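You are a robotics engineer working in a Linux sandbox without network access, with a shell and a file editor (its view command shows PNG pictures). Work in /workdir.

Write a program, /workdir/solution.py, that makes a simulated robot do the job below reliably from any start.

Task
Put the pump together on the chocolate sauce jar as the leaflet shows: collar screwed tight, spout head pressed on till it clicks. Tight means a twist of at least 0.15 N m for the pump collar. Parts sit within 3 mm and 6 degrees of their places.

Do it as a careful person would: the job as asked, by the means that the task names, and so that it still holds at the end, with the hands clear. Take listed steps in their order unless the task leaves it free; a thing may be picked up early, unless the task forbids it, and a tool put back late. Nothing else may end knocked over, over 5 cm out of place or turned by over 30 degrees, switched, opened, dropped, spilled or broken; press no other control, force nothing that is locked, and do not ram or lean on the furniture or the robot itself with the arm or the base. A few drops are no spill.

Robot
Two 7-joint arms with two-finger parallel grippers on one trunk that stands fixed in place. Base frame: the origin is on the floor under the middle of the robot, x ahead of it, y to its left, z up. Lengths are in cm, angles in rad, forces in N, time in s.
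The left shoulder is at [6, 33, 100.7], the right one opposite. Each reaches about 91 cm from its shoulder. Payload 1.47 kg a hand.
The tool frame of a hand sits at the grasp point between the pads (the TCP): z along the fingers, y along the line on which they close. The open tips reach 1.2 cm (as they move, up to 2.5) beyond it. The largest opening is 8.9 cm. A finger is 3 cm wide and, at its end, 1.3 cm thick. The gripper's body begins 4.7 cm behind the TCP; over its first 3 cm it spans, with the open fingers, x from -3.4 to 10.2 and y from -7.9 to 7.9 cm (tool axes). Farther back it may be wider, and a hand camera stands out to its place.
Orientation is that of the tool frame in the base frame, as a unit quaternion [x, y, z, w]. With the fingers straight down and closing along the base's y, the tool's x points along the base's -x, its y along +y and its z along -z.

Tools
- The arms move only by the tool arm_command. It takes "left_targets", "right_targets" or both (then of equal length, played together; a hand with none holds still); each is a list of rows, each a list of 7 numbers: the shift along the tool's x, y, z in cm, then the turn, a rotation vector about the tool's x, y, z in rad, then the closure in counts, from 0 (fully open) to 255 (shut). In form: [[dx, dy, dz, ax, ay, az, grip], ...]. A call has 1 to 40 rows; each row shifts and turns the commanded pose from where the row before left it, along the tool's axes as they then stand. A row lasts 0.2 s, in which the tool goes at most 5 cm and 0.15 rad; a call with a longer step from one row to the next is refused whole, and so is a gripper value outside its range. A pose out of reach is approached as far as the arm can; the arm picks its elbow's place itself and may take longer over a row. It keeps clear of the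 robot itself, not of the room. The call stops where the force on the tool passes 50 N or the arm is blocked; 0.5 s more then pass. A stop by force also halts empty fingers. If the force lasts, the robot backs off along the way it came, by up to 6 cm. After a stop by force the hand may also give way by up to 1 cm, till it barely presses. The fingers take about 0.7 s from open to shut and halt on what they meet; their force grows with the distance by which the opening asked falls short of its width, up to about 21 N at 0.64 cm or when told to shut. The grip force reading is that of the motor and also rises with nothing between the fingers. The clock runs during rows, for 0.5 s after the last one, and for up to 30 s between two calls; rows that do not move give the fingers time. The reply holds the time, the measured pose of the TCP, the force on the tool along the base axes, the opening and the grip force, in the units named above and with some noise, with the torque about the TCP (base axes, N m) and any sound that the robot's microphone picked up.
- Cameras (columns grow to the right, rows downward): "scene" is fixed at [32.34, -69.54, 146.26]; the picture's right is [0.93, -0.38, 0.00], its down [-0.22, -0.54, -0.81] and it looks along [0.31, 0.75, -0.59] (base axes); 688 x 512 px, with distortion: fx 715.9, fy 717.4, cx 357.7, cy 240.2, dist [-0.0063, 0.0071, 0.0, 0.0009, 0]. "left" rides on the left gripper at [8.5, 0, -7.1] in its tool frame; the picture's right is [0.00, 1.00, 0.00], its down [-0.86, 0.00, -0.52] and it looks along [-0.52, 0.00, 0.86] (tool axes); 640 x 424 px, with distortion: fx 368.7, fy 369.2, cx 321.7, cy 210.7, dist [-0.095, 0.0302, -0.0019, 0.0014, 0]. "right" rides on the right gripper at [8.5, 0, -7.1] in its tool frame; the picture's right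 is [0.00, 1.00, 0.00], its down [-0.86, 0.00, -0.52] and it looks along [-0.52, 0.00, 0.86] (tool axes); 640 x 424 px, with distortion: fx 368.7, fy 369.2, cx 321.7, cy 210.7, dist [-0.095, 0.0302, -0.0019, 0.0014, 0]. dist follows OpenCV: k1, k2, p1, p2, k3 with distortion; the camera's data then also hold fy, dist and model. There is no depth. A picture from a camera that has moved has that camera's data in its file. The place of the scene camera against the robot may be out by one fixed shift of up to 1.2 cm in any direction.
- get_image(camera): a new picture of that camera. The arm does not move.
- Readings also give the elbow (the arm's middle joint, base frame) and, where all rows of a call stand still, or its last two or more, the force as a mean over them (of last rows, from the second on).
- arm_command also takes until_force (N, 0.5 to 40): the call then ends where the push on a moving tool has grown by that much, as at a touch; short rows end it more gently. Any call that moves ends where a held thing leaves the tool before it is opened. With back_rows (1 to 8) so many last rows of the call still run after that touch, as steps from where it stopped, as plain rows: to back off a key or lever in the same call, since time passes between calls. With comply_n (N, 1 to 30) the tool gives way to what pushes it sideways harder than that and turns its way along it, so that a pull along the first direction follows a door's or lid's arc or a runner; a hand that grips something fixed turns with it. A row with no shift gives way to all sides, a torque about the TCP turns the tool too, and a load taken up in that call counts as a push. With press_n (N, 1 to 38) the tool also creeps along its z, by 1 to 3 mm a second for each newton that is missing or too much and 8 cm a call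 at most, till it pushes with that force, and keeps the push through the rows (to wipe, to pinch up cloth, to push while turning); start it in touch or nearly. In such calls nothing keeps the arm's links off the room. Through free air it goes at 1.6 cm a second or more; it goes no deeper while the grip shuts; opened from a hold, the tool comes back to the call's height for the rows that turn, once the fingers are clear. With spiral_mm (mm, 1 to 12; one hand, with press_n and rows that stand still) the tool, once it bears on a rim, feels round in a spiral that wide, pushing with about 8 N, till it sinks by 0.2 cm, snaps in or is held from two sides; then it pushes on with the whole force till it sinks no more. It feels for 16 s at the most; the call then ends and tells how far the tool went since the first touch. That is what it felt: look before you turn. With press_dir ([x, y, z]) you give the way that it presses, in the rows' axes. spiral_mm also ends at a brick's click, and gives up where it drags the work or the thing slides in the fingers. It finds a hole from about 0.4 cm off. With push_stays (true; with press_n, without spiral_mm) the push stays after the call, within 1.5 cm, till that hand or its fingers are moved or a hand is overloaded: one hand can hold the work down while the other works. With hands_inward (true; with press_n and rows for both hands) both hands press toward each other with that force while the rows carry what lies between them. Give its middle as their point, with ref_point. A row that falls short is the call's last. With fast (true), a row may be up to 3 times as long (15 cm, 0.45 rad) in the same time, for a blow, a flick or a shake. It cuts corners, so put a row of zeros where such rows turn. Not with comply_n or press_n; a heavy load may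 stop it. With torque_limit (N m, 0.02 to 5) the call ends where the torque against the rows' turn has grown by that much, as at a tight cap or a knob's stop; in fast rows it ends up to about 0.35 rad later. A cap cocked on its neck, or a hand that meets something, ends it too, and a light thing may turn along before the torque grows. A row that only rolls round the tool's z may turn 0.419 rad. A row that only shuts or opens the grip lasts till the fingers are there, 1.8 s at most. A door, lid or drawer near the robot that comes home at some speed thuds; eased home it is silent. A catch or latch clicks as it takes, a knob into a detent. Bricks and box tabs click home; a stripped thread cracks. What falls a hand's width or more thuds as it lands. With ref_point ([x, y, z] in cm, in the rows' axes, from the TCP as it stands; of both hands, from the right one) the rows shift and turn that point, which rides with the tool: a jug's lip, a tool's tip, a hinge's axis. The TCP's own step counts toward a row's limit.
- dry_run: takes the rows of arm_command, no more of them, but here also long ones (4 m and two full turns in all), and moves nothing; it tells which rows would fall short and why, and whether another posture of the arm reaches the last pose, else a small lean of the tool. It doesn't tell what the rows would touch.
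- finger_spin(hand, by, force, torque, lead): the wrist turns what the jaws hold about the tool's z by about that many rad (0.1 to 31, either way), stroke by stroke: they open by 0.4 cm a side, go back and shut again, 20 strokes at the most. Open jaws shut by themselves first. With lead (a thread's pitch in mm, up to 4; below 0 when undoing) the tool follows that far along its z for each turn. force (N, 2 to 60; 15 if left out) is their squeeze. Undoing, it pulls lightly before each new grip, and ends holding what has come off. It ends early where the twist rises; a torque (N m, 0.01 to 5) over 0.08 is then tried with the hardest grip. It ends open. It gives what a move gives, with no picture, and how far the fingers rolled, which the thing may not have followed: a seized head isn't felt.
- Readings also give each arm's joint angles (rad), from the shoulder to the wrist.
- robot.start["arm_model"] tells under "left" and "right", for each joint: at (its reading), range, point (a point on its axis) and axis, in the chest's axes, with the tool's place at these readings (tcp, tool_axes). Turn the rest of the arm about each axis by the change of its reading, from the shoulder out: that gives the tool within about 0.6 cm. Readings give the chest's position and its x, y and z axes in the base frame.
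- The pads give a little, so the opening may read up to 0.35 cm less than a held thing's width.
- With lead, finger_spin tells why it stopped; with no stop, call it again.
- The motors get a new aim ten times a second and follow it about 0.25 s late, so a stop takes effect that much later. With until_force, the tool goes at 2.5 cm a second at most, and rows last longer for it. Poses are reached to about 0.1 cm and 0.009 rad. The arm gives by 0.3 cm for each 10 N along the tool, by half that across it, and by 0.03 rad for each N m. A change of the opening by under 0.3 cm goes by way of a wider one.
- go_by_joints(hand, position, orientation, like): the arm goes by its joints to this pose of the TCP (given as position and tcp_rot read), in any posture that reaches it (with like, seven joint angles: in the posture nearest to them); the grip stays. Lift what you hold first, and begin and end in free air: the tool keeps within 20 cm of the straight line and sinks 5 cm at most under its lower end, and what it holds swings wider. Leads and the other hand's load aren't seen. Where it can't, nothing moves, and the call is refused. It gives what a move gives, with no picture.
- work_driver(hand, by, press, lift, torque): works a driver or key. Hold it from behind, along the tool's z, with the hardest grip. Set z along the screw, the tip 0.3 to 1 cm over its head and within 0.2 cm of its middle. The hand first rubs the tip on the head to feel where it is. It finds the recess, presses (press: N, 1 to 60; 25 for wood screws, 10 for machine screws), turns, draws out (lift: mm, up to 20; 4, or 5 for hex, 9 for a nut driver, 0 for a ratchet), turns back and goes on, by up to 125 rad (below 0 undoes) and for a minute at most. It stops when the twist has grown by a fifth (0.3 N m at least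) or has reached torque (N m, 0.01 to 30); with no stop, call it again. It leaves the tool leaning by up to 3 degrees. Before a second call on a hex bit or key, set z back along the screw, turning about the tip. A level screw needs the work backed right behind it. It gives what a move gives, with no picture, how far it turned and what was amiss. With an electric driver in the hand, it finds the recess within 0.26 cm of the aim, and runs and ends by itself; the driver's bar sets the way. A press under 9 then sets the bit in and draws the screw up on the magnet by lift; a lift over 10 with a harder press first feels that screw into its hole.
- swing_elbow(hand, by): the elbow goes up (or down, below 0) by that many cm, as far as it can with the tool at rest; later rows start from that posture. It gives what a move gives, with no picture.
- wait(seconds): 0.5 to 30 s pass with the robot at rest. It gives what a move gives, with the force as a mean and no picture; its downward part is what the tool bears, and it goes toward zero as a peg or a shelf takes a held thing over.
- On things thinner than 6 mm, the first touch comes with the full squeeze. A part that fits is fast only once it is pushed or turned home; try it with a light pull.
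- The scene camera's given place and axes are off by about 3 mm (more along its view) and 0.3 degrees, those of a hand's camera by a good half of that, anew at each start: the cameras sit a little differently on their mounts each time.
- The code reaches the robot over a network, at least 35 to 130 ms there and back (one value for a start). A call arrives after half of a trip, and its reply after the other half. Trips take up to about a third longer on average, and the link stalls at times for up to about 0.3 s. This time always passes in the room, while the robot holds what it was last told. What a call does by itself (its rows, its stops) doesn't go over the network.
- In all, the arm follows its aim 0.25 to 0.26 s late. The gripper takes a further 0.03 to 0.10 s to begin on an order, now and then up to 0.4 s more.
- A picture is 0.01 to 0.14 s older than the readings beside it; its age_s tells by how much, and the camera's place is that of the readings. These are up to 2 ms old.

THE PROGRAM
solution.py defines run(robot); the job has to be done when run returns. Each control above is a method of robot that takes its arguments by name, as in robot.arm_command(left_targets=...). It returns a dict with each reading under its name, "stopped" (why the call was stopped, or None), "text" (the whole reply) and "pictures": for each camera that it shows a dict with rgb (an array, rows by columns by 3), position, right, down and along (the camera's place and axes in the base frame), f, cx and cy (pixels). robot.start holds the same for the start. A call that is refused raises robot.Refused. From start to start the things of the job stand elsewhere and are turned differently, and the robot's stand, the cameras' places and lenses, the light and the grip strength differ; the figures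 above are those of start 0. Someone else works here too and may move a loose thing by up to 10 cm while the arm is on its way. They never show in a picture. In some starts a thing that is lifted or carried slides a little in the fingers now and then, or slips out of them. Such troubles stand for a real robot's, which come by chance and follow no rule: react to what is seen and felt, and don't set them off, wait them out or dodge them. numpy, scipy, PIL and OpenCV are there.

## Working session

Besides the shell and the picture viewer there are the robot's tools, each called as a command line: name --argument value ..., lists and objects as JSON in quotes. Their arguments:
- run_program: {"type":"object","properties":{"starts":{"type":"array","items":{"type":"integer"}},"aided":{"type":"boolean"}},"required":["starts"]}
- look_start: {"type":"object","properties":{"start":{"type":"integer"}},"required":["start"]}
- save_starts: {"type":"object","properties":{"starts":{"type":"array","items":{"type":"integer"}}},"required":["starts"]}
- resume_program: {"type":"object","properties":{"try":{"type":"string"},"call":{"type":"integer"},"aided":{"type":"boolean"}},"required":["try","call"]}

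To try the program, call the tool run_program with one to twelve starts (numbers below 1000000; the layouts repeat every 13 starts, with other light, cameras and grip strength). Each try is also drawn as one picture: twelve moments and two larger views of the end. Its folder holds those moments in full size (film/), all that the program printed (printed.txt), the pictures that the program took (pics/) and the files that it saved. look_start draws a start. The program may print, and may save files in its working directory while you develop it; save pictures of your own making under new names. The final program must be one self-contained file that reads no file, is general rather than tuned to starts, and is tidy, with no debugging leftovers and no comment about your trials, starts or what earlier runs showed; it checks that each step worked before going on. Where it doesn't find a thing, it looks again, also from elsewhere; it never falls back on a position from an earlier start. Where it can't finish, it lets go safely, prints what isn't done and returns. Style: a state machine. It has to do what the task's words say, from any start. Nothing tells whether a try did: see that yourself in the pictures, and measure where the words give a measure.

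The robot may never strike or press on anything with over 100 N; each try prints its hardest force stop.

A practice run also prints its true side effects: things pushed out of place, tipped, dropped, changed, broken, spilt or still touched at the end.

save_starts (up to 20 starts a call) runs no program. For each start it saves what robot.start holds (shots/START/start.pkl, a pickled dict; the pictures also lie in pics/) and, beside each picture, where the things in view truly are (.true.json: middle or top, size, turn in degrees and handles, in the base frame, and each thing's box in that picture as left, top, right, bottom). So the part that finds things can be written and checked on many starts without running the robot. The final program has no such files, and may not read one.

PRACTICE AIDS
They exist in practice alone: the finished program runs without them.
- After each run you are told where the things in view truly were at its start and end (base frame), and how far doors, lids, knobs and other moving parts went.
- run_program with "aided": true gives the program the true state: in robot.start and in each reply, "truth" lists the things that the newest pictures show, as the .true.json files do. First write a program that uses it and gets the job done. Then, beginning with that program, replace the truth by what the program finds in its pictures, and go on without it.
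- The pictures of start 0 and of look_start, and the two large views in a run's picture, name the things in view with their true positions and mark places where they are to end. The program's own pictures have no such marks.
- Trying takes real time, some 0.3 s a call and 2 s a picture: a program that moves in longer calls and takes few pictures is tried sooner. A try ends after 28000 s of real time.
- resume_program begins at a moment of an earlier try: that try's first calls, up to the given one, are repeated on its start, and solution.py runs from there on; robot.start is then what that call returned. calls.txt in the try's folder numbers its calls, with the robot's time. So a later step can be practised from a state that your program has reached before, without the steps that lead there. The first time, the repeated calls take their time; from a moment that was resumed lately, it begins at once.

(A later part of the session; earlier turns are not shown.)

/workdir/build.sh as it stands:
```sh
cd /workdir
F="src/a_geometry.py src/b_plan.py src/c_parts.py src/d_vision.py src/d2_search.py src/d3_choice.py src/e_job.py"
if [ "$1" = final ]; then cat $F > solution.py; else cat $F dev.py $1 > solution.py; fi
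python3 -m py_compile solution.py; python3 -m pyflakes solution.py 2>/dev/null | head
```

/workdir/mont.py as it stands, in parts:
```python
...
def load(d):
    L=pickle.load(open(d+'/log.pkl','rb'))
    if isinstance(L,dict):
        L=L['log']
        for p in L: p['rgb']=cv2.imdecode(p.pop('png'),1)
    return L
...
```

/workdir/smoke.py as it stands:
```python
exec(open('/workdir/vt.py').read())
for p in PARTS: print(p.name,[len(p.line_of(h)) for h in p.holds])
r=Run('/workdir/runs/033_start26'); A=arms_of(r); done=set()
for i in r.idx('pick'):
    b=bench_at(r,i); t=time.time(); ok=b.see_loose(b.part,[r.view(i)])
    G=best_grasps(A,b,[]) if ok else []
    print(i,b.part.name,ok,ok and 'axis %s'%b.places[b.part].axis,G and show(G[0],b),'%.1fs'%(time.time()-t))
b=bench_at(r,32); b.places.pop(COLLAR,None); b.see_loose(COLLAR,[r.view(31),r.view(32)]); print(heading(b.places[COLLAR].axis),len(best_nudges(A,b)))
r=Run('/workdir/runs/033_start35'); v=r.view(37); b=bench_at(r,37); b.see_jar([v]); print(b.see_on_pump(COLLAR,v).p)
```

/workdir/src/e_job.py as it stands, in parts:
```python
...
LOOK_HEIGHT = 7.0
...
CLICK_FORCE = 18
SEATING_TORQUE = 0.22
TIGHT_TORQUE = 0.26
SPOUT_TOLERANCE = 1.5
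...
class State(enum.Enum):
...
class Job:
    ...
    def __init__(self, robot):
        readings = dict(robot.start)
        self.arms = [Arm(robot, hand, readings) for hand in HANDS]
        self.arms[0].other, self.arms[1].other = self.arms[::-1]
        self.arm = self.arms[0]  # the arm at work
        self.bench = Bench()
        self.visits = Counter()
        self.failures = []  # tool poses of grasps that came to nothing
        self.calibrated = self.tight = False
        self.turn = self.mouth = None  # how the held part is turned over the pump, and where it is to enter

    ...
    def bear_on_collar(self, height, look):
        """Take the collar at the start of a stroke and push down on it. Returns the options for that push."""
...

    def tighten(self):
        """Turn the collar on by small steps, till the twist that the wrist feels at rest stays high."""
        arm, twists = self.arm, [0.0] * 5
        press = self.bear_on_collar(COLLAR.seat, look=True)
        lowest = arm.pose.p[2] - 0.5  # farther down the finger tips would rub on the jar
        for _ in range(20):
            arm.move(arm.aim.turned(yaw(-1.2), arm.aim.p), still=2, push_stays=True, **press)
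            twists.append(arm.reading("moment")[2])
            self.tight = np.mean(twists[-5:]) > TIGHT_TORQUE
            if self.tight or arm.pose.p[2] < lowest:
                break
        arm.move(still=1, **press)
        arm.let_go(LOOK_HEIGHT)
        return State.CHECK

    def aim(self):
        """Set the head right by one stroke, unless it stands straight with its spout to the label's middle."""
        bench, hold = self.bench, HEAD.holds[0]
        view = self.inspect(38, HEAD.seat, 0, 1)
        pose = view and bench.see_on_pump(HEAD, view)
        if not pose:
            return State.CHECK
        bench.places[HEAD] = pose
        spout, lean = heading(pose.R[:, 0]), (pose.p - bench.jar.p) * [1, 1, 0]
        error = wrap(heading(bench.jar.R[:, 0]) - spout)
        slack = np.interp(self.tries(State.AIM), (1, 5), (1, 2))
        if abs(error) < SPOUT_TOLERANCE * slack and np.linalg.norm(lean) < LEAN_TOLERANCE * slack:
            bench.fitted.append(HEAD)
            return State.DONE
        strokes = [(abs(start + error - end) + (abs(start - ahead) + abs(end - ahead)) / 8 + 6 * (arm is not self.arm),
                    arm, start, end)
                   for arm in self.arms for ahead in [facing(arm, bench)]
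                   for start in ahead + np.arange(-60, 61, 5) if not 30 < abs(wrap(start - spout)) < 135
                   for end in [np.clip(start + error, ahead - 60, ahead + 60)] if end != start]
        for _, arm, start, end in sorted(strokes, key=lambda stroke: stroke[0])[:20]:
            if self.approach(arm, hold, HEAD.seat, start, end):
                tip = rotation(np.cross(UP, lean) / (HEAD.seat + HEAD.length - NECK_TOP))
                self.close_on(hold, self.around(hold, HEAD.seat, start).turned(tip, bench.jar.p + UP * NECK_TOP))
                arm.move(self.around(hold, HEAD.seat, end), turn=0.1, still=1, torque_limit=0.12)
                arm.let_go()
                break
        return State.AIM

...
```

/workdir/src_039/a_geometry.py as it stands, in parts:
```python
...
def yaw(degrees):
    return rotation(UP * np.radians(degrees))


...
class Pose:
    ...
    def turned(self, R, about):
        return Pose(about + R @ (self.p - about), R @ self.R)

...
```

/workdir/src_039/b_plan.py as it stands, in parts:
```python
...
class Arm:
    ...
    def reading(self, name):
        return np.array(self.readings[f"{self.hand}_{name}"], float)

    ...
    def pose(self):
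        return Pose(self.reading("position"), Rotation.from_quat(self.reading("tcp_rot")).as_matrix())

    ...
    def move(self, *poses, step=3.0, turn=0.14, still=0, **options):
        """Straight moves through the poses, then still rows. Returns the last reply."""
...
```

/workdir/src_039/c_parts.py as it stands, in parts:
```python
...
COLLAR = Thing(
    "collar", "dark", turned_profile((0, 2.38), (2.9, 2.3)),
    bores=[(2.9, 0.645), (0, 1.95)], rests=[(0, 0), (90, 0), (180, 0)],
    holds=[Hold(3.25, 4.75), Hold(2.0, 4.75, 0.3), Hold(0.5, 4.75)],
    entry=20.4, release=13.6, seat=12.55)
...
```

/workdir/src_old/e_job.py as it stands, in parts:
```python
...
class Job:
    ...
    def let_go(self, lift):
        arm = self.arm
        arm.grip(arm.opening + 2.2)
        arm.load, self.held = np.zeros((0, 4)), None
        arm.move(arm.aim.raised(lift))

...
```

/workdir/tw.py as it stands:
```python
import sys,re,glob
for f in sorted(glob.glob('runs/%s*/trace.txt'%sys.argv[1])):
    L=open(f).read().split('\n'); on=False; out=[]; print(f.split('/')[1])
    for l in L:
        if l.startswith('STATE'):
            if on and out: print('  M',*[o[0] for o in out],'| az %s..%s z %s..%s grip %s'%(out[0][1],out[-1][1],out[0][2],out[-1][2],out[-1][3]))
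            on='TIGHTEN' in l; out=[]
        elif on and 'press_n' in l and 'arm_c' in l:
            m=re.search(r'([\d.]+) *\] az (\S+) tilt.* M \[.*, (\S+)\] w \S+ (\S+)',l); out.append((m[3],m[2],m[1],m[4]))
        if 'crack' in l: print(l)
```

```bash
cd /workdir && python3 tw.py 041; grep -A22 "STATE TIGHTEN" runs/041_start103/trace.txt | cut -c1-170 | tail -18; grep "see_jar" runs/041_start103/trace.txt | cut -c1-120
```

```text
041_start103
  M -0.04 0.04 0.05 0.1 0.15 0.19 0.23 0.21 0.28 0.31 0.28 0.23 | az 67.8..56.3 z 90.54..90.19 grip 20.1
  #96 t=559.7 arm_c r 2  [75.19 -3.59 90.59] az 67.9 tilt 43.9 F [0.6, -0.1, -0.2] M [-0.04, 0.0, 0.01] w 6.68 0.1
  #97 t=561.4 arm_c r 1  [75.19 -3.62 90.57] az 68.0 tilt 43.8 F [-0.6, -0.2, 0.2] M [0.03, -0.01, -0.01] w 4.74 21.0
  #98 t=562.9 arm_c r 5 {'press_n': 14} [75.22 -3.6  90.54] az 67.8 tilt 44.1 F [-6.3, -3.1, 12.7] M [0.01, 0.05, -0.04] w 4.68 20.1
  #99 t=564.1 arm_c r 3 {'press_n': 14} [75.22 -3.54 90.45] az 66.6 tilt 44.4 F [-5.7, -3.4, 13.8] M [-0.08, 0.08, 0.04] w 4.68 19.7
  #100 t=565.3 arm_c r 3 {'press_n': 14} [75.23 -3.53 90.42] az 65.8 tilt 44.6 F [-4.7, -2.3, 12.9] M [-0.03, 0.05, 0.05] w 4.63 20.4
  #101 t=566.5 arm_c r 3 {'press_n': 14} [75.24 -3.53 90.39] az 64.5 tilt 44.7 F [-3.3, -2.3, 13.9] M [0.03, 0.1, 0.1] w 4.63 19.8
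  #102 t=567.6 arm_c r 3 {'press_n': 14} [75.25 -3.52 90.36] az 63.5 tilt 44.3 F [-3.7, -1.3, 14.4] M [0.02, 0.12, 0.15] w 4.63 19.8
  #103 t=568.8 arm_c r 3 {'press_n': 14} [75.26 -3.54 90.33] az 62.3 tilt 44.4 F [-4.5, -1.4, 13.3] M [-0.01, 0.12, 0.19] w 4.63 19.9
  #104 t=570.0 arm_c r 3 {'press_n': 14} [75.27 -3.52 90.29] az 61.0 tilt 44.4 F [-3.9, -1.6, 14.1] M [0.02, 0.23, 0.23] w 4.63 19.8
  #105 t=571.2 arm_c r 3 {'press_n': 14} [75.29 -3.49 90.28] az 59.8 tilt 44.5 F [-4.0, -1.5, 13.7] M [0.0, 0.18, 0.21] w 4.63 19.1
  #106 t=572.3 arm_c r 3 {'press_n': 14} [75.3  -3.47 90.28] az 58.9 tilt 44.6 F [0.3, -0.3, 12.7] M [0.05, 0.25, 0.28] w 4.63 19.9
  #107 t=573.5 arm_c r 3 {'press_n': 14} [75.3  -3.48 90.26] az 58.0 tilt 44.7 F [-0.4, -0.5, 12.3] M [0.05, 0.16, 0.31] w 4.63 19.9
  #108 t=574.7 arm_c r 3 {'press_n': 14} [75.31 -3.47 90.19] az 56.5 tilt 44.3 F [0.2, 0.6, 12.1] M [0.12, 0.26, 0.28] w 4.67 20.2
  #109 t=575.5 arm_c r 1 {'press_n': 14} [75.31 -3.47 90.19] az 56.3 tilt 44.3 F [-1.4, 0.2, 13.5] M [0.08, 0.31, 0.23] w 4.67 20.1
  #110 t=576.9 arm_c r 1  [75.31 -3.47 90.18] az 56.4 tilt 44.2 F [-0.1, 1.4, -1.0] M [0.01, 0.0, 0.02] w 6.7 0.0
  #111 t=578.2 arm_c r 4  [75.29 -3.71 95.84] az 56.0 tilt 43.7 F [0.8, 0.3, 0.3] M [-0.01, 0.0, -0.02] w 6.7 0.1
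  #112 t=579.2 arm_c r 2  [75.24 -3.35 97.13] az 56.3 tilt 44.3 F [0.1, 0.0, 0.0] M [0.03, 0.01, -0.02] w 6.7 0.0
STATE CHECK collar call 112
  > see_jar True [74.49 -4.01 74.81] ERR [-0.01 -0.01  0.06] tilt 0/0 yaw -180/-180 cpu 0.2
  > see_jar True [74.54 -4.   74.81] ERR [ 0.04 -0.    0.06] tilt 0/0 yaw -180/-180 cpu 0.1
  > see_jar True [74.66 -3.82 74.81] ERR [ 0.06 -0.02  0.06] tilt 0/0 yaw -180/-180 cpu 0.2
  > see_jar True [74.79 -3.76 74.81] ERR [0.09 0.04 0.06] tilt 0/0 yaw -180/-180 cpu 0.1
  > see_jar True [74.98 -3.7  74.81] ERR [0.08 0.   0.06] tilt 0/0 yaw -180/-180 cpu 0.2
  > see_jar True [75.15 -3.64 74.81] ERR [ 0.05 -0.04  0.06] tilt 0/0 yaw -180/-180 cpu 0.1
  > see_jar True [75.24 -3.58 74.81] ERR [0.04 0.02 0.06] tilt 0/0 yaw -180/-180 cpu 0.1
  > see_jar True [75.29 -3.59 74.81] ERR [-0.01 -0.09  0.06] tilt 0/0 yaw -180/179 cpu 0.2
```

```bash
cd /workdir && python3 - <<'E'
import pickle
for r in ('039_start110','040_start110','041_start103'):
    D=pickle.load(open('runs/%s/log.pkl'%r,'rb')); print(r)
    for l in D['log'][-5:]:
        t=l['truth']; print('  ',l['call'],l['tag'],l['cam'],t['pump collar']['yaw'],t['chocolate sauce jar']['yaw'],'rel',(t['pump collar']['yaw']-t['chocolate sauce jar']['yaw']+180)%360-180,t['pump collar']['centre'],'pump collar' in l['seen'])
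print(t['pump collar'])
E
grep -h "torque grew" runs/041_start103/trace.txt | cut -c1-250;  tail -28 runs/041_start103/trace.txt | cut -c1-150
```

```text
039_start110
   53 screw left -165.0 -90.0 rel -75.0 [69.8, 15.9, 89.3] True
   73 screw left -74.0 -90.0 rel 16.0 [69.9, 15.9, 89.1] True
   92 screw left 38.0 -91.0 rel 129.0 [70.1, 15.8, 88.9] True
   114 check right 7.0 -93.0 rel 100.0 [70.4, 15.8, 88.8] True
   152 check left 27.0 -93.0 rel 120.0 [70.5, 15.8, 88.9] True
040_start110
   92 screw left 37.0 -91.0 rel 128.0 [70.0, 16.0, 88.9] True
   99 tighten left 9.0 -91.0 rel 100.0 [70.0, 15.9, 88.8] True
   125 check right 3.0 -94.0 rel 97.0 [70.3, 15.9, 88.8] True
   142 check left 3.0 -94.0 rel 97.0 [70.3, 15.9, 88.8] True
   169 check left 15.0 -93.0 rel 108.0 [70.3, 15.9, 88.8] True
041_start103
   88 screw right -105.0 -90.0 rel -15.0 [75.1, -3.6, 88.9] True
   95 tighten right -132.0 -90.0 rel -42.0 [75.2, -3.6, 88.8] True
   128 check left -137.0 -91.0 rel -46.0 [75.3, -3.5, 88.8] True
   144 check right -137.0 -91.0 rel -46.0 [75.3, -3.5, 88.8] True
   170 check right -128.0 -90.0 rel -38.0 [75.3, -3.5, 88.8] True
{'name': 'pump collar', 'centre': [75.3, -3.5, 88.8], 'size': [4.8, 4.8, 2.9], 'yaw': -128.0, 'tilt': 0, 'foot_top_z': [87.4, 90.3]}
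  #92 t=555.4 arm_c r 40 {'torque_limit': 0.22, 'press_n': 14} [75.26 -3.52 90.18] az 32.9 tilt 44.7 F [1.4, 0.7, 0.2] M [0.1, 0.05, -0.12] w 4.64 19.0 stopped in row 22 (right hand): the torque grew by the amount asked
  #145 t=622.6 arm_c r 1  [75.4  -3.53 90.73] az 12.8 tilt 44.0 F [-1.1, 0.7, 0.3] M [0.0, 0.03, -0.03] w 4.77 20.1
  #146 t=624.4 arm_c r 6 {'press_n': 12} [75.4  -3.53 90.72] az 12.9 tilt 44.5 F [-4.2, -2.9, 12.3] M [-0.08, 0.13, -0.02] w 4.77 21.1
  #147 t=625.6 arm_c r 3 {'press_n': 12} [75.44 -3.51 90.71] az 13.7 tilt 44.4 F [-1.0, -1.0, 11.8] M [-0.07, 0.01, -0.18] w 4.77 20.9
  #148 t=626.8 arm_c r 3 {'press_n': 12} [75.48 -3.49 90.7 ] az 15.1 tilt 44.6 F [-2.7, -0.8, 12.4] M [0.04, 0.04, -0.28] w 4.77 20.9
  #149 t=628.0 arm_c r 3 {'press_n': 12} [75.51 -3.48 90.67] az 16.3 tilt 44.6 F [-1.4, -1.4, 11.4] M [0.04, 0.05, -0.22] w 4.77 20.7
  #150 t=629.1 arm_c r 3 {'press_n': 12} [75.52 -3.47 90.65] az 17.5 tilt 44.8 F [-1.5, -0.4, 11.7] M [0.07, 0.05, -0.24] w 4.77 20.5
  #151 t=630.3 arm_c r 3 {'press_n': 12} [75.52 -3.48 90.6 ] az 18.8 tilt 44.7 F [-1.5, -1.0, 11.4] M [0.04, 0.1, -0.21] w 4.77 20.3
  #152 t=631.5 arm_c r 3 {'press_n': 12} [75.52 -3.47 90.56] az 20.0 tilt 44.7 F [2.2, 1.3, 10.9] M [0.03, 0.01, -0.17] w 4.77 20.3
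  #153 t=632.7 arm_c r 3 {'press_n': 12} [75.51 -3.47 90.54] az 21.1 tilt 44.6 F [1.3, -0.1, 11.5] M [0.02, 0.03, -0.09] w 4.77 20.1
  #154 t=633.8 arm_c r 3 {'press_n': 12} [75.51 -3.46 90.5 ] az 22.6 tilt 44.7 F [-0.2, -1.0, 12.8] M [0.0, 0.06, -0.09] w 4.72 20.6
  #155 t=635.0 arm_c r 3 {'press_n': 12} [75.5  -3.45 90.45] az 23.7 tilt 44.7 F [-0.3, 1.0, 12.0] M [0.05, 0.05, -0.08] w 4.72 19.6
  #156 t=636.2 arm_c r 3 {'press_n': 12} [75.51 -3.44 90.42] az 24.7 tilt 44.7 F [0.9, 0.6, 11.8] M [0.06, 0.05, -0.09] w 4.72 19.3
  #157 t=637.4 arm_c r 3 {'press_n': 12} [75.55 -3.42 90.38] az 26.3 tilt 44.8 F [0.4, 0.2, 11.2] M [0.01, 0.05, -0.03] w 4.69 19.1
  #158 t=638.5 arm_c r 3 {'press_n': 12} [75.54 -3.42 90.34] az 27.4 tilt 44.6 F [-0.2, -0.4, 10.6] M [0.04, 0.04, 0.02] w 4.69 18.5
  #159 t=639.7 arm_c r 3 {'press_n': 12} [75.55 -3.42 90.27] az 28.4 tilt 44.7 F [-0.5, 0.2, 11.4] M [0.02, 0.01, -0.08] w 4.62 18.5
  #160 t=640.9 arm_c r 3 {'press_n': 12} [75.54 -3.42 90.23] az 29.8 tilt 44.8 F [-0.4, 0.3, 10.6] M [-0.04, 0.0, -0.16] w 4.62 18.6
  #161 t=642.1 arm_c r 3 {'press_n': 12} [75.54 -3.42 90.23] az 30.6 tilt 44.9 F [-0.4, 0.6, 11.6] M [-0.09, -0.07, -0.16] w 4.62 18.4
  #162 t=643.2 arm_c r 3 {'press_n': 12} [75.54 -3.41 90.22] az 32.0 tilt 44.8 F [-0.5, -0.1, 11.0] M [-0.14, -0.07, -0.14] w 4.62 18.0
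  #163 t=644.4 arm_c r 3 {'press_n': 12} [75.54 -3.41 90.21] az 33.5 tilt 44.8 F [0.1, 0.4, 12.2] M [-0.04, 0.02, -0.14] w 4.62 17.8
  #164 t=645.6 arm_c r 3 {'press_n': 12} [75.53 -3.41 90.21] az 34.3 tilt 44.9 F [-0.6, -0.1, 12.8] M [-0.1, -0.03, -0.08] w 4.62 17.9
  #165 t=646.8 arm_c r 3 {'press_n': 12} [75.53 -3.4  90.2 ] az 35.5 tilt 44.7 F [-0.4, 0.5, 11.3] M [-0.07, -0.01, -0.08] w 4.62 17.7
  #166 t=648.0 arm_c r 3 {'press_n': 12} [75.53 -3.4  90.2 ] az 37.2 tilt 44.9 F [-0.7, 1.3, 11.1] M [-0.07, 0.0, -0.09] w 4.62 17.7
  #167 t=648.9 arm_c r 1  [75.54 -3.42 89.72] az 37.1 tilt 44.4 F [0.4, 1.9, 7.7] M [0.03, -0.04, 0.04] w 6.66 0.0
  #168 t=650.3 arm_c r 4  [75.37 -3.49 96.11] az 37.0 tilt 43.9 F [0.4, 0.7, 0.0] M [0.02, -0.01, 0.0] w 6.66 0.1
  #169 t=651.3 arm_c r 2  [75.52 -3.47 96.65] az 37.1 tilt 44.4 F [0.4, 1.2, -0.2] M [0.01, -0.01, 0.0] w 6.66 0.0
  #170 pic 9 right check
UNDO [-0.02 -0.18 -0.28 -0.22 -0.24 -0.21 -0.17 -0.09 -0.09 -0.08 -0.09 -0.03  0.02 -0.08 -0.16 -0.16 -0.14 -0.14 -0.08 -0.08 -0.09]
UNDO z 90.72 90.20 jar 1 collar 9
```

```bash
cd /workdir && python3 - <<'E'
s=open('src/e_job.py').read()
a=s.index('    def tighten(self):'); b=s.index('    def aim(self):')
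s=s[:a]+'''    def tighten(self):
        """Turn the collar on by small steps, and measure the twist on it at rest after each."""
        arm, twists = self.arm, [0.0] * 3
        press = self.bear_on_collar(COLLAR.seat, look=True)
        lowest = arm.pose.p[2] - 0.5  # farther down the finger tips would rub on the jar
        for _ in range(18):
            arm.move(arm.aim.turned(yaw(-1.2), arm.aim.p), still=2, push_stays=True, **press)
            twists.append(arm.reading("moment")[2])
            twist = np.mean(twists[-3:])
            self.tight = self.tight or twist > TIGHT_TORQUE
            if twist > FINAL_TORQUE or arm.pose.p[2] < lowest:
                break
        arm.move(still=1, **press)
        arm.let_go(LOOK_HEIGHT)
        return State.CHECK

'''+s[b:]
s=s.replace('SEATING_TORQUE = 0.22\nTIGHT_TORQUE = 0.26','SEATING_TORQUE = 0.22  # a rise that tells that the collar has run down its thread\nTIGHT_TORQUE = 0.21  # the least twist that counts as tight\nFINAL_TORQUE = 0.29  # the twist at which to stop')
s=s.replace('''        arm = self.arm
        for stroke in range(26):''','''        arm, self.tight = self.arm, False
        for stroke in range(26):''')
open('src/e_job.py','w').write(s)
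E
sed -n 1,22p src/e_job.py; bash build.sh; python3 smoke.py 2>&1 | tail -5
```

```text
# ---------------------------------------------------------------------------
# The job
# ---------------------------------------------------------------------------

SURVEY_SPOTS = ((-16, 19, 0), (-6, 14, -15), (-20, 33, -25))  # left hand's x and y from the jar, and azimuth
FEELING_PATTERN = ((0, 0), (0.22, 0), (-0.22, 0), (0, 0.22), (0, -0.22))
LOOK_HEIGHT = 7.0
TOUCH_FORCE = 4
HOLD_DOWN_FORCE = 14  # keeps the loose jar from turning along with the collar
CLICK_FORCE = 18
SEATING_TORQUE = 0.22  # a rise that tells that the collar has run down its thread
TIGHT_TORQUE = 0.21  # the least twist that counts as tight
FINAL_TORQUE = 0.29  # the twist at which to stop
SPOUT_TOLERANCE = 1.5
LEAN_TOLERANCE = 0.2
TURNING_TILT = 44
AWKWARD_COST = 7.5
MOST_VISITS = 14


45 collar True axis [ 0.  0. -1.] r c3.7 put t150 h-0.2 d0.0 w4.8 o2.2 az210 lean30 side-0 4.1s
48 collar True axis [0.51 0.86 0.  ] r c0.3 FIT t60 h3.2 d0.7 w4.8 o2.2 az60 lean30 side0 2.0s
59 spout head True axis [0. 0. 1.] l c0.2 FIT t45 h3.3 d0.0 w3.8 o2.2 az-5 lean45 side0 6.6s
59.607250080046455 0
[69.56 -4.04 87.3 ]
```

run_program --starts '[113,114,115,116,117,118,119,120,121,122,123,124]' --aided true

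```text
start 113: the program ran to its end; ended at 695 s after 456 calls; force stops 0; side effects: none; picture: runs/042_start113/film.png
truly, at the start (base frame, cm): pump barrel middle [69.9, 27.0, 76.3], turned 122.0 degrees; pump spring middle [70.3, 7.5, 76.8], turned 18.0 degrees; pump plunger middle [62.5, 10.0, 79.0], turned -90.0 degrees; pump collar middle [55.1, -12.0, 76.2], turned 46.0 degrees; spout head middle [71.0, -19.3, 76.3], turned 175.0 degrees; chocolate sauce jar middle [69.5, -4.0, 81.7], turned -90.0 degrees
truly, at the end (base frame, cm): pump plunger middle [71.0, -3.1, 90.9], turned -124.0 degrees; pump collar middle [71.0, -3.2, 88.8], turned 53.0 degrees; spout head middle [68.8, -2.8, 95.5], turned -97.0 degrees
sur cal PICK0 car ali . PICK1 . PICK2 . PICK3 . scr tig che PICK4 . aim aim

start 114: the program ran to its end; ended at 702 s after 452 calls; force stops 0; side effects: none; picture: runs/042_start114/film.png
truly, at the start (base frame, cm): pump barrel middle [73.6, 21.2, 76.3], turned -123.0 degrees; pump spring middle [60.7, 15.0, 76.8], turned -13.0 degrees; pump plunger middle [62.5, 10.0, 79.0], turned -90.0 degrees; pump collar middle [59.0, -19.0, 76.2], turned 139.0 degrees; spout head middle [69.2, -34.0, 76.3], turned 96.0 degrees; chocolate sauce jar middle [69.5, -4.0, 81.7], turned -90.0 degrees
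truly, at the end (base frame, cm): pump plunger middle [70.2, -3.1, 90.9], turned -124.0 degrees; pump collar middle [70.2, -3.1, 88.8], turned 150.0 degrees; spout head middle [68.0, -3.1, 95.4], turned -93.0 degrees
sur cal PICK0 . PICK1 sur PICK1 . PICK2 . PICK3 . scr tig che PICK4 . aim

start 115: the program ran to its end; ended at 713 s after 471 calls; force stops 0; side effects: none; picture: runs/042_start115/film.png
truly, at the start (base frame, cm): pump barrel middle [57.4, -3.8, 76.3], turned -180.0 degrees; pump spring middle [67.2, 25.9, 76.8], turned -35.0 degrees; pump plunger middle [62.5, 10.0, 79.0], turned -90.0 degrees; pump collar middle [73.3, -19.0, 76.2], turned -118.0 degrees; spout head middle [56.2, -21.4, 76.3], turned 51.0 degrees; chocolate sauce jar middle [69.5, -4.0, 81.7], turned -90.0 degrees
truly, at the end (base frame, cm): pump plunger middle [69.8, -3.4, 90.9], turned -134.0 degrees; pump collar middle [69.8, -3.4, 88.8], turned -115.0 degrees; spout head middle [67.6, -3.3, 95.5], turned -92.0 degrees
sur cal PICK0 . PICK1 . PICK2 . PICK3 . scr tig che PICK4 . aim aim

start 116: the program ran to its end; ended at 765 s after 485 calls; force stops 0; side effects: none; picture: runs/042_start116/film.png
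truly, at the start (base frame, cm): pump barrel middle [61.6, 3.3, 76.2], turned -80.0 degrees; pump spring middle [64.5, -4.6, 76.8], turned -178.0 degrees; pump plunger middle [67.5, 10.0, 79.0], turned -90.0 degrees; pump collar middle [71.1, -15.1, 76.2], turned -109.0 degrees; spout head middle [75.0, -25.8, 76.3], turned 105.0 degrees
truly, at the end (base frame, cm): pump plunger middle [75.3, -3.2, 90.9], turned -52.0 degrees; pump collar middle [75.3, -3.3, 88.8], turned -134.0 degrees; spout head middle [73.1, -3.0, 95.5], turned -94.0 degrees
sur cal PICK0 . PICK1 bac che sur PICK1 . PICK2 . PICK3 sur PICK3 . scr tig che PICK4 . aim aim

start 117: the program ran to its end; ended at 716 s after 444 calls; force stops 0; side effects: none; picture: runs/042_start117/film.png
truly, at the start (base frame, cm): pump barrel middle [67.7, -9.6, 76.3], turned 143.0 degrees; pump spring middle [55.9, 9.7, 76.8], turned -17.0 degrees; pump plunger middle [62.5, 20.0, 79.0], turned -90.0 degrees; pump collar middle [73.6, -24.6, 76.2], turned -16.0 degrees; spout head middle [56.0, 3.3, 76.3], turned -75.0 degrees; chocolate sauce jar middle [69.5, 6.0, 81.7], turned -90.0 degrees
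truly, at the end (base frame, cm): pump plunger middle [70.3, 6.9, 90.9], turned -116.0 degrees; pump collar middle [70.3, 6.9, 88.8], turned 5.0 degrees; spout head middle [68.0, 7.1, 95.4], turned -93.0 degrees
sur cal PICK0 . PICK1 . PICK2 . PICK3 . scr tig che PICK4 PICK4 . aim

start 118: the program ran to its end; ended at 658 s after 421 calls; force stops 0; side effects: none; picture: runs/042_start118/film.png
truly, at the start (base frame, cm): pump barrel middle [69.2, 30.6, 76.3], turned -115.0 degrees; pump spring middle [68.4, 19.3, 76.8], turned -32.0 degrees; pump plunger middle [67.5, 15.0, 79.0], turned -90.0 degrees; pump collar middle [61.6, 12.2, 76.2], turned -50.0 degrees; spout head middle [65.7, -25.6, 76.3], turned -11.0 degrees
truly, at the end (base frame, cm): pump plunger middle [75.0, 1.0, 90.9], turned -124.0 degrees; pump collar middle [75.0, 1.0, 88.8], turned -84.0 degrees; spout head middle [72.8, 1.2, 95.4], turned -95.0 degrees
sur cal PICK0 car ali . PICK1 . PICK2 . PICK3 . scr tig che PICK4 . aim

start 119: the program ran to its end; ended at 647 s after 413 calls; force stops 0; side effects: none; picture: runs/042_start119/film.png
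truly, at the start (base frame, cm): pump barrel middle [62.0, 26.6, 76.3], turned -122.0 degrees; pump spring middle [61.0, 19.5, 76.8], turned 99.0 degrees; pump plunger middle [67.5, 20.0, 79.0], turned -90.0 degrees; pump collar middle [71.9, -19.2, 76.2], turned -12.0 degrees; spout head middle [62.1, 5.5, 76.3], turned 110.0 degrees; chocolate sauce jar middle [74.5, 6.0, 81.7], turned -90.0 degrees
truly, at the end (base frame, cm): pump plunger middle [76.4, 7.1, 90.9], turned -122.0 degrees; pump collar middle [76.4, 7.2, 88.8], turned -1.0 degrees; spout head middle [74.2, 7.5, 95.4], turned -99.0 degrees
sur cal PICK0 . PICK1 . PICK2 . PICK3 PICK3 . scr tig che PICK4 . aim

start 120: the program ran to its end; ended at 652 s after 421 calls; force stops 0; side effects: none; picture: runs/042_start120/film.png
truly, at the start (base frame, cm): pump barrel middle [67.8, 27.6, 76.3], turned 44.0 degrees; pump spring middle [55.1, 10.4, 76.8], turned 111.0 degrees; pump plunger middle [62.5, 15.0, 79.0], turned -90.0 degrees; pump collar middle [56.9, -2.2, 76.2], turned 125.0 degrees; spout head middle [63.0, -25.1, 76.3], turned -132.0 degrees; chocolate sauce jar middle [69.5, 1.0, 81.7], turned -90.0 degrees
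truly, at the end (base frame, cm): pump plunger middle [70.0, 1.9, 90.9], turned -122.0 degrees; pump collar middle [70.0, 1.9, 88.8], turned 136.0 degrees; spout head middle [67.8, 2.0, 95.5], turned -93.0 degrees
sur cal PICK0 . PICK1 . PICK2 . PICK3 . scr tig che PICK4 . aim

start 121: the program ran to its end; ended at 752 s after 472 calls; force stops 0; side effects: none; picture: runs/042_start121/film.png
truly, at the start (base frame, cm): pump barrel middle [57.0, -4.8, 76.3], turned -168.0 degrees; pump spring middle [74.1, 10.5, 76.8], turned 99.0 degrees; pump plunger middle [62.5, 15.0, 79.0], turned -90.0 degrees; pump collar middle [68.7, -18.8, 76.2], turned 135.0 degrees; spout head middle [71.7, -30.8, 76.3], turned -92.0 degrees; chocolate sauce jar middle [69.5, 1.0, 81.7], turned -90.0 degrees
truly, at the end (base frame, cm): pump plunger middle [70.6, 2.1, 90.9], turned -124.0 degrees; pump collar middle [70.5, 2.1, 88.8], turned 149.0 degrees; spout head middle [68.3, 2.3, 95.5], turned -94.0 degrees
sur cal PICK0 . PICK1 . PICK2 . PICK3 . scr tig che PICK4 . aim aim

start 122: the program ran to its end; ended at 839 s after 538 calls; force stops 0; side effects: none; picture: runs/042_start122/film.png
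truly, at the start (base frame, cm): pump barrel middle [57.0, -8.5, 76.2], turned -75.0 degrees; pump spring middle [59.0, 26.9, 76.8], turned -86.0 degrees; pump plunger middle [62.5, 10.0, 79.0], turned -90.0 degrees; pump collar middle [66.7, -25.4, 76.2], turned -136.0 degrees; spout head middle [55.8, -23.2, 76.3], turned -177.0 degrees; chocolate sauce jar middle [69.5, -4.0, 81.7], turned -90.0 degrees
truly, at the end (base frame, cm): pump plunger middle [70.3, -2.9, 90.9], turned -127.0 degrees; pump collar middle [70.3, -3.0, 88.8], turned -158.0 degrees; spout head middle [68.1, -2.7, 95.5], turned -96.0 degrees
sur cal PICK0 . PICK1 car ali ins car put sur PICK1 . PICK2 . PICK3 . scr tig che PICK4 sur PICK4 . aim

start 123: the program ran to its end; ended at 808 s after 496 calls; force stops 0; side effects: none; picture: runs/042_start123/film.png
truly, at the start (base frame, cm): pump barrel middle [63.3, 46.8, 76.3], turned -58.0 degrees; pump spring middle [74.8, 36.9, 76.8], turned -3.0 degrees; pump plunger middle [62.5, 30.0, 79.0], turned -90.0 degrees; pump collar middle [77.8, 1.4, 76.2], turned 52.0 degrees; spout head middle [69.8, -7.9, 76.3], turned 90.0 degrees; chocolate sauce jar middle [69.5, 16.0, 81.7], turned -90.0 degrees
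truly, at the end (base frame, cm): pump plunger middle [70.5, 15.7, 90.9], turned -37.0 degrees; pump collar middle [70.5, 15.7, 88.8], turned 12.0 degrees; spout head middle [68.3, 16.0, 95.6], turned -97.0 degrees
sur cal PICK0 bac che sur PICK0 car bac che sur PICK0 . PICK1 . PICK2 . PICK3 . scr tig che PICK4 . aim aim

start 124: the program ran to its end; ended at 678 s after 443 calls; force stops 0; side effects: none; picture: runs/042_start124/film.png
truly, at the start (base frame, cm): pump barrel middle [68.3, 34.4, 76.3], turned 148.0 degrees; pump spring middle [58.2, 18.8, 76.8], turned 135.0 degrees; pump plunger middle [62.5, 25.0, 79.0], turned -90.0 degrees; pump collar middle [81.3, -7.3, 76.2], turned -165.0 degrees; spout head middle [56.0, 8.8, 76.3], turned -92.0 degrees; chocolate sauce jar middle [69.5, 11.0, 81.7], turned -90.0 degrees
truly, at the end (base frame, cm): pump plunger middle [69.5, 11.9, 90.9], turned -120.0 degrees; pump collar middle [69.5, 11.9, 88.8], turned -143.0 degrees; spout head middle [67.3, 12.1, 95.4], turned -94.0 degrees
sur cal PICK0 . PICK1 . PICK2 . PICK3 . scr tig che PICK4 . aim aim
```

```bash
cd /workdir; python3 tw.py 042 | paste - - | cut -c5-200; python3 ends.py 042; cat ends.py
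```

```text
start113	  M 0.08 0.21 0.28 0.23 0.23 0.25 0.33 0.33 0.2 | az 69.9..61.8 z 90.66..90.64 grip 26.6
start114	  M 0.01 0.13 0.27 0.32 0.29 0.25 | az 70.1..65.9 z 90.68..90.68 grip 27.3
start115	  M -0.03 0.13 0.18 0.21 0.23 0.3 0.3 0.25 0.23 0.23 0.13 0.11 0.14 0.09 0.12 0.21 0.18 0.15 0.13 | az 69.5..49.7 z 90.66..90.13 grip 18.1
start116	  M 0.0 0.17 0.11 0.24 0.25 0.32 0.42 0.27 | az 68.1..61.6 z 90.63..90.61 grip 22.7
start117	  M 0.1 0.16 0.31 0.27 0.34 0.27 | az 76.7..72.3 z 90.61..90.6 grip 27.4
start118	  M 0.05 0.21 0.19 0.26 0.28 0.37 0.25 | az 20.3..14.7 z 90.6..90.59 grip 27.6
start119	  M 0.09 0.23 0.26 0.24 0.36 0.33 0.27 | az 75.1..69.3 z 90.68..90.66 grip 28.0
start120	  M -0.1 0.13 0.09 0.14 0.13 0.2 0.25 0.26 0.27 0.3 0.38 0.2 | az 73.6..62.5 z 90.54..90.38 grip 26.1
start121	  M 0.04 0.19 0.23 0.22 0.27 0.24 0.39 0.23 | az 73.7..67.0 z 90.57..90.56 grip 27.5
start122	  M 0.1 0.17 0.13 0.31 0.19 0.33 0.4 0.17 | az 70.2..63.2 z 90.58..90.56 grip 27.7
start123	  M 0.06 0.21 0.22 0.22 0.3 0.32 0.35 0.22 | az 29.9..23.4 z 90.61..90.62 grip 27.6
start124	  M 0.09 0.24 0.26 0.34 0.32 0.27 | az 80.4..75.9 z 90.56..90.55 grip 27.9
113 jar -7 1.7cm head-jar 0 | 114 jar -4 1.1cm head-jar 1 | 115 jar -2 0.7cm head-jar 0 | 116 jar -4 1.1cm head-jar 0 | 117 jar -1 1.2cm head-jar -2 | 118 jar -4 0.5cm head-jar -1 | 119 jar -9 2.2cm head-jar 0 | 120 jar -4 1.0cm head-jar 1 | 121 jar -4 1.5cm head-jar 0 | 122 jar -6 1.3cm head-jar 0 | 123 jar -6 1.0cm head-jar -1 | 124 jar -4 0.9cm head-jar 0 | import sys,glob,pickle,numpy as np
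for d in sorted(glob.glob('/workdir/runs/%s_start*'%sys.argv[1])):
    L=pickle.load(open(d+'/log.pkl','rb'))['log']; T=L[-1]['truth']; J=T['chocolate sauce jar']; H=T['spout head']; J0=[l['truth']['chocolate sauce jar'] for l in L if 'chocolate sauce jar' in l['truth']][0]
    print(d.split('start')[1],'jar %.0f %.1fcm head-jar %.0f'%(J['yaw']+90,np.linalg.norm(np.subtract(J['centre'],J0['centre'])),H['yaw']-J['yaw']),end=' | ')
```

```bash
cd /workdir && grep -E "^STATE (SCREW|TIGHTEN|AIM|PRESS|INSERT)|see_jar" runs/042_start119/trace.txt | cut -c1-90 | awk '/STATE/{printf "\n%s %s: ",$2,$3; next}{gsub(/[\[\]]/," "); printf "(%s %s) ",$4,$5}'; echo; grep -A45 "STATE SCREW" runs/042_start119/trace.txt | grep -v "go_by" | cut -c1-170 | tail -28
```

```text
(74.63 5.75) (74.56 6.) (74.55 6.01) 
INSERT barrel: (74.55 5.99) (74.55 5.99) (74.56 6.) 
INSERT spring: (74.54 5.97) (74.53 5.98) (74.55 5.99) 
INSERT plunger: (74.53 6.01) (74.58 6.) (74.57 5.99) 
INSERT collar: (74.63 5.94) 
SCREW collar: (74.67 5.91) (75.01 6.23) (75.25 6.45) (75.68 6.68) (76.14 7.01) 
TIGHTEN collar: (76.29 7.09) (76.44 7.17) (76.36 7.16) (76.38 7.16) 
INSERT spout: 
PRESS spout: (76.44 7.13) 
AIM spout: (76.4 7.16) 
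  #260 t=355.4 arm_c r 1  [74.73  5.99 91.53] az -15.4 tilt 44.7 F [-0.3, 0.5, 0.4] M [0.01, 0.03, -0.01] w 6.67 0.1
  #261 t=358.8 arm_c r 14  [74.66  5.79 91.39] az 74.3 tilt 43.5 F [0.4, 0.2, -0.7] M [0.0, -0.01, 0.0] w 6.67 0.0
  #262 t=360.5 arm_c r 1  [74.68  5.78 91.44] az 74.3 tilt 43.5 F [-1.2, 0.4, 0.6] M [-0.01, -0.02, 0.01] w 4.8 27.5
  #263 t=362.0 arm_c r 5 {'press_n': 14} [74.69  5.77 91.44] az 74.2 tilt 44.1 F [-4.6, -2.7, 13.8] M [-0.12, 0.28, 0.01] w 4.8 27.6
  #264 t=365.8 arm_c r 16 {'torque_limit': 0.22, 'press_n': 14} [74.62  6.19 91.37] az -15.0 tilt 44.4 F [-5.4, 0.5, 14.2] M [-0.29, 0.21, 0.05] w 4.8 27.7
  #265 t=367.2 arm_c r 1  [74.61  6.19 91.37] az -15.0 tilt 44.4 F [0.5, 0.4, -0.3] M [-0.01, 0.0, -0.01] w 6.7 0.1
  #266 t=370.6 arm_c r 14  [74.75  5.5  91.26] az 74.1 tilt 43.8 F [0.3, -0.4, -0.3] M [0.0, 0.03, 0.01] w 6.7 0.0
  #267 t=371.5 arm_c r 2  [74.64  5.98 91.3 ] az 74.5 tilt 44.1 F [0.5, -0.1, 0.2] M [-0.01, 0.0, 0.0] w 6.7 0.0
  #268 t=373.0 arm_c r 1  [74.73  5.91 91.36] az 74.4 tilt 43.9 F [0.5, -1.6, -0.1] M [0.0, 0.04, 0.0] w 4.75 27.6
  #269 t=374.6 arm_c r 5 {'press_n': 14} [74.73  5.9  91.36] az 74.3 tilt 44.4 F [-1.5, -2.6, 13.5] M [-0.17, 0.29, 0.01] w 4.75 28.2
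  #270 t=378.3 arm_c r 16 {'torque_limit': 0.22, 'press_n': 14} [74.63  6.31 91.28] az -15.2 tilt 45.0 F [-1.4, 0.3, 14.8] M [-0.24, 0.24, 0.01] w 4.75 27.8
  #271 t=379.7 arm_c r 1  [74.62  6.31 91.26] az -15.2 tilt 44.9 F [-0.5, 0.6, -0.4] M [0.01, -0.03, 0.0] w 6.69 0.1
  #272 t=383.1 arm_c r 14  [74.78  5.52 91.36] az 74.3 tilt 43.5 F [-0.5, 0.8, -0.5] M [-0.02, -0.03, 0.02] w 6.69 0.0
  #273 pic 30 right screw
  > see_jar True [75.01  6.23 74.82] ERR [0.11 0.03 0.07] tilt 0/0 yaw -179/178 cpu 0.2
  #274 t=384.5 arm_c r 2  [74.94  6.35 91.17] az 74.3 tilt 44.2 F [-0.5, 0.1, 0.0] M [-0.01, -0.01, 0.0] w 6.69 0.1
  #275 t=386.1 arm_c r 1  [74.92  6.35 91.18] az 74.3 tilt 44.2 F [0.8, 0.0, -0.8] M [0.02, -0.02, 0.04] w 4.77 27.6
  #276 t=387.7 arm_c r 5 {'press_n': 14} [74.93  6.35 91.18] az 74.4 tilt 44.4 F [-5.4, -2.5, 13.1] M [-0.17, 0.29, 0.04] w 4.77 27.6
  #277 t=391.5 arm_c r 16 {'torque_limit': 0.22, 'press_n': 14} [75.1   6.29 91.09] az -15.6 tilt 45.2 F [-3.3, -4.2, 13.8] M [-0.19, 0.23, -0.02] w 4.77 27.8
  #278 t=392.9 arm_c r 1  [75.1   6.29 91.1 ] az -15.6 tilt 45.2 F [0.4, -0.3, -0.2] M [0.0, 0.01, -0.01] w 6.68 0.1
  #279 t=396.2 arm_c r 14  [74.99  6.26 91.2 ] az 74.7 tilt 43.6 F [0.7, 0.1, 0.8] M [0.03, -0.02, 0.01] w 6.68 0.1
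  #280 t=397.9 arm_c r 1  [74.99  6.23 91.17] az 74.7 tilt 43.6 F [-0.9, -0.1, -0.6] M [0.0, 0.01, -0.01] w 4.77 27.5
  #281 t=399.5 arm_c r 5 {'press_n': 14} [75.    6.22 91.16] az 74.6 tilt 43.9 F [-4.1, -1.1, 14.0] M [-0.13, 0.29, -0.03] w 4.77 27.8
  #282 t=403.3 arm_c r 16 {'torque_limit': 0.22, 'press_n': 14} [74.99  6.41 91.09] az -15.2 tilt 44.4 F [-5.0, -1.6, 13.9] M [-0.19, 0.22, -0.01] w 4.77 27.7
  #283 t=405.1 arm_c r 1  [74.99  6.41 91.08] az -15.2 tilt 44.4 F [0.0, -0.7, 0.0] M [0.02, 0.02, 0.04] w 6.69 0.0
  #284 t=408.4 arm_c r 14  [75.    5.95 91.06] az 74.5 tilt 43.7 F [-0.4, 0.7, 0.0] M [-0.02, 0.0, 0.0] w 6.69 0.0
  #285 t=409.4 arm_c r 2  [75.01  6.34 91.19] az 74.6 tilt 44.0 F [0.0, 0.4, 0.0] M [0.01, 0.01, -0.01] w 6.69 0.1
  #286 t=410.9 arm_c r 1  [75.03  6.31 91.19] az 74.5 tilt 44.0 F [4.2, 1.8, 0.7] M [-0.02, 0.05, 0.03] w 4.77 27.9
```

```bash
cd /workdir && for n in 116 123; do echo == $n; grep -B4 "STATE BACK_OFF" runs/042_start$n/trace.txt | cut -c1-240; done; echo == 122;  awk '/STATE INSERT spring/{c++} c==1' runs/042_start122/trace.txt | grep -E "STATE|  >|until" | head -24 | cut -c1-220
```

```text
== 116
  #124 t=174.8 arm_c r 2  [64.55 -4.6  85.18] az -0.1 tilt 44.9 F [-0.1, 0.3, -1.2] M [0.04, 0.01, -0.03] w 3.93 0.0
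  #125 t=177.7 arm_c r 6 {'until_force': 5} [64.52 -4.64 79.21] az -0.1 tilt 44.9 F [0.3, 0.6, 0.3] M [-0.02, 0.0, 0.01] w 3.93 0.1
  #126 t=178.9 arm_c r 1  [64.52 -4.65 79.21] az -0.1 tilt 44.9 F [-1.2, -0.3, 0.1] M [0.02, 0.0, 0.02] w 1.76 23.3
  #127 t=180.4 arm_c r 5  [64.51 -4.67 83.71] az -0.1 tilt 44.9 F [-0.6, -0.3, -0.2] M [0.01, 0.0, 0.02] w 1.76 0.1
STATE BACK_OFF spring call 127
== 123
  #73 t=98.1 arm_c l 2  [60.43 45.22 83.67] az 211.7 tilt 3.1 F [0.4, 0.6, 0.0] M [-0.01, 0.02, 0.0] w 4.98 0.1
  #74 t=101.1 arm_c l 6 {'until_force': 5} [60.47 45.31 77.63] az 211.6 tilt 3.1 F [-0.3, -0.5, 0.2] M [0.0, 0.01, -0.02] w 4.98 0.1
  #75 t=102.1 arm_c l 1  [60.46 45.32 77.64] az 211.7 tilt 3.1 F [0.2, 0.0, -0.1] M [0.02, -0.01, 0.0] w 2.85 27.8
  #76 t=103.7 arm_c l 5  [60.44 45.41 82.18] az 211.7 tilt 3.1 F [0.6, 0.1, 1.1] M [0.03, 0.0, 0.02] w 0.0 20.0
STATE BACK_OFF barrel call 76
--
  #119 t=171.4 arm_c l 1  [59.48 45.45 77.71] az 210.8 tilt 2.9 F [0.5, -0.1, -0.4] M [-0.03, -0.02, 0.01] w 2.76 27.9
  #120 t=173.0 arm_c l 5  [59.59 45.42 82.15] az 210.7 tilt 2.9 F [0.8, -0.2, -0.5] M [0.0, 0.0, 0.03] w 2.76 27.8
STATE CARRY barrel call 120
  #121 t=174.4 go_by l 0  [60.3  42.84 84.49] az 220.2 tilt 8.4 F [-0.1, 0.4, -0.6] M [0.01, -0.03, 0.02] w 1.38 3.2 q [-1.32  1.24  1.52  1.83 -1.18  1.33 -1.98]
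STATE BACK_OFF barrel call 121
== 122
STATE INSERT spring call 156
  #158 t=216.3 arm_c l 5 {'until_force': 4} [69.57 -3.97 92.62] az -30.3 tilt 45.6 F [-0.5, 0.2, 1.0] M [-0.01, 0.02, 0.0] w 1.77 27.7 stopped in row 5 (left hand): the force on the tool changed by as much as was asked
  #161 t=220.0 arm_c l 5 {'until_force': 4} [69.7  -3.95 92.61] az -29.9 tilt 45.8 F [-0.2, 0.6, 2.0] M [0.02, 0.03, 0.03] w 1.77 28.2
  #164 t=223.5 arm_c l 5 {'until_force': 4} [69.32 -3.76 92.62] az -30.0 tilt 45.8 F [-0.8, 0.2, 2.3] M [0.0, -0.05, -0.03] w 1.77 27.9
  #167 t=227.4 arm_c l 5 {'until_force': 4} [69.6  -3.74 92.61] az -29.9 tilt 45.6 F [0.2, -0.5, 0.9] M [-0.01, 0.04, 0.0] w 1.77 27.8 stopped in row 5 (left hand): the force on the tool changed by as much as was asked
  #170 t=230.9 arm_c l 5 {'until_force': 4} [69.49 -4.02 92.62] az -30.3 tilt 45.9 F [-0.5, 0.6, 2.7] M [0.0, 0.0, 0.02] w 1.77 27.8
  > lower False 15.36 (15.6, 14.399999999999999, np.float64(14.2)) cpu 0.0
STATE CARRY spring call 172
STATE PUT_DOWN spring call 172
  #187 t=255.8 arm_c l 11 {'until_force': 4} [60.65 17.05 79.18] az 239.9 tilt 44.9 F [-1.2, 0.6, 0.2] M [0.01, 0.02, -0.02] w 1.77 27.6 stopped in row 11 (left hand): the force on the tool changed by as much as was aske
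STATE SURVEY spring call 189
  > see_jar True [69.38 -3.94 74.82] ERR [-0.12  0.06  0.07] tilt 0/0 yaw -180/-180 cpu 0.3
  > see_label True 178.7 ERR [-0.12  0.06  0.07] tilt 0/0 yaw 179/-180 cpu 0.0
  > see_loose collar True [ 66.62 -25.34  74.82] ERR [-0.08  0.06  0.07] tilt 0/0 yaw 0/134 cpu 0.5
  > see_loose spout head True [ 55.84 -25.4   74.82] ERR [-0.09 -0.01  0.07] tilt 0/0 yaw 93/93 cpu 1.8
  > see_loose plunger True [62.35 10.16 74.82] ERR [-0.15  0.16  0.07] tilt 0/0 yaw 0/-180 cpu 0.9
  > see_loose spring True [60.64 17.33 74.82] ERR [0.04 0.33 0.02] tilt 0/0 yaw 0/65 cpu 0.3
STATE PICK spring call 200
  > grasps 15 cpu 5.5
  >   l c0.0 FIT t45 h4.4 d0.0 w1.8 o2.2 az0 lean45 side0
  > see_loose spring True [60.64 17.01 74.82] ERR [0.04 0.01 0.02] tilt 0/0 yaw 0/65 cpu 0.4
  #206 t=293.5 arm_c l 6 {'until_force': 5} [60.57 17.04 79.22] az 0.3 tilt 44.7 F [-0.7, 0.8, 0.2] M [0.01, -0.04, 0.02] w 3.93 0.0
STATE CARRY spring call 208
STATE ALIGN spring call 209
```

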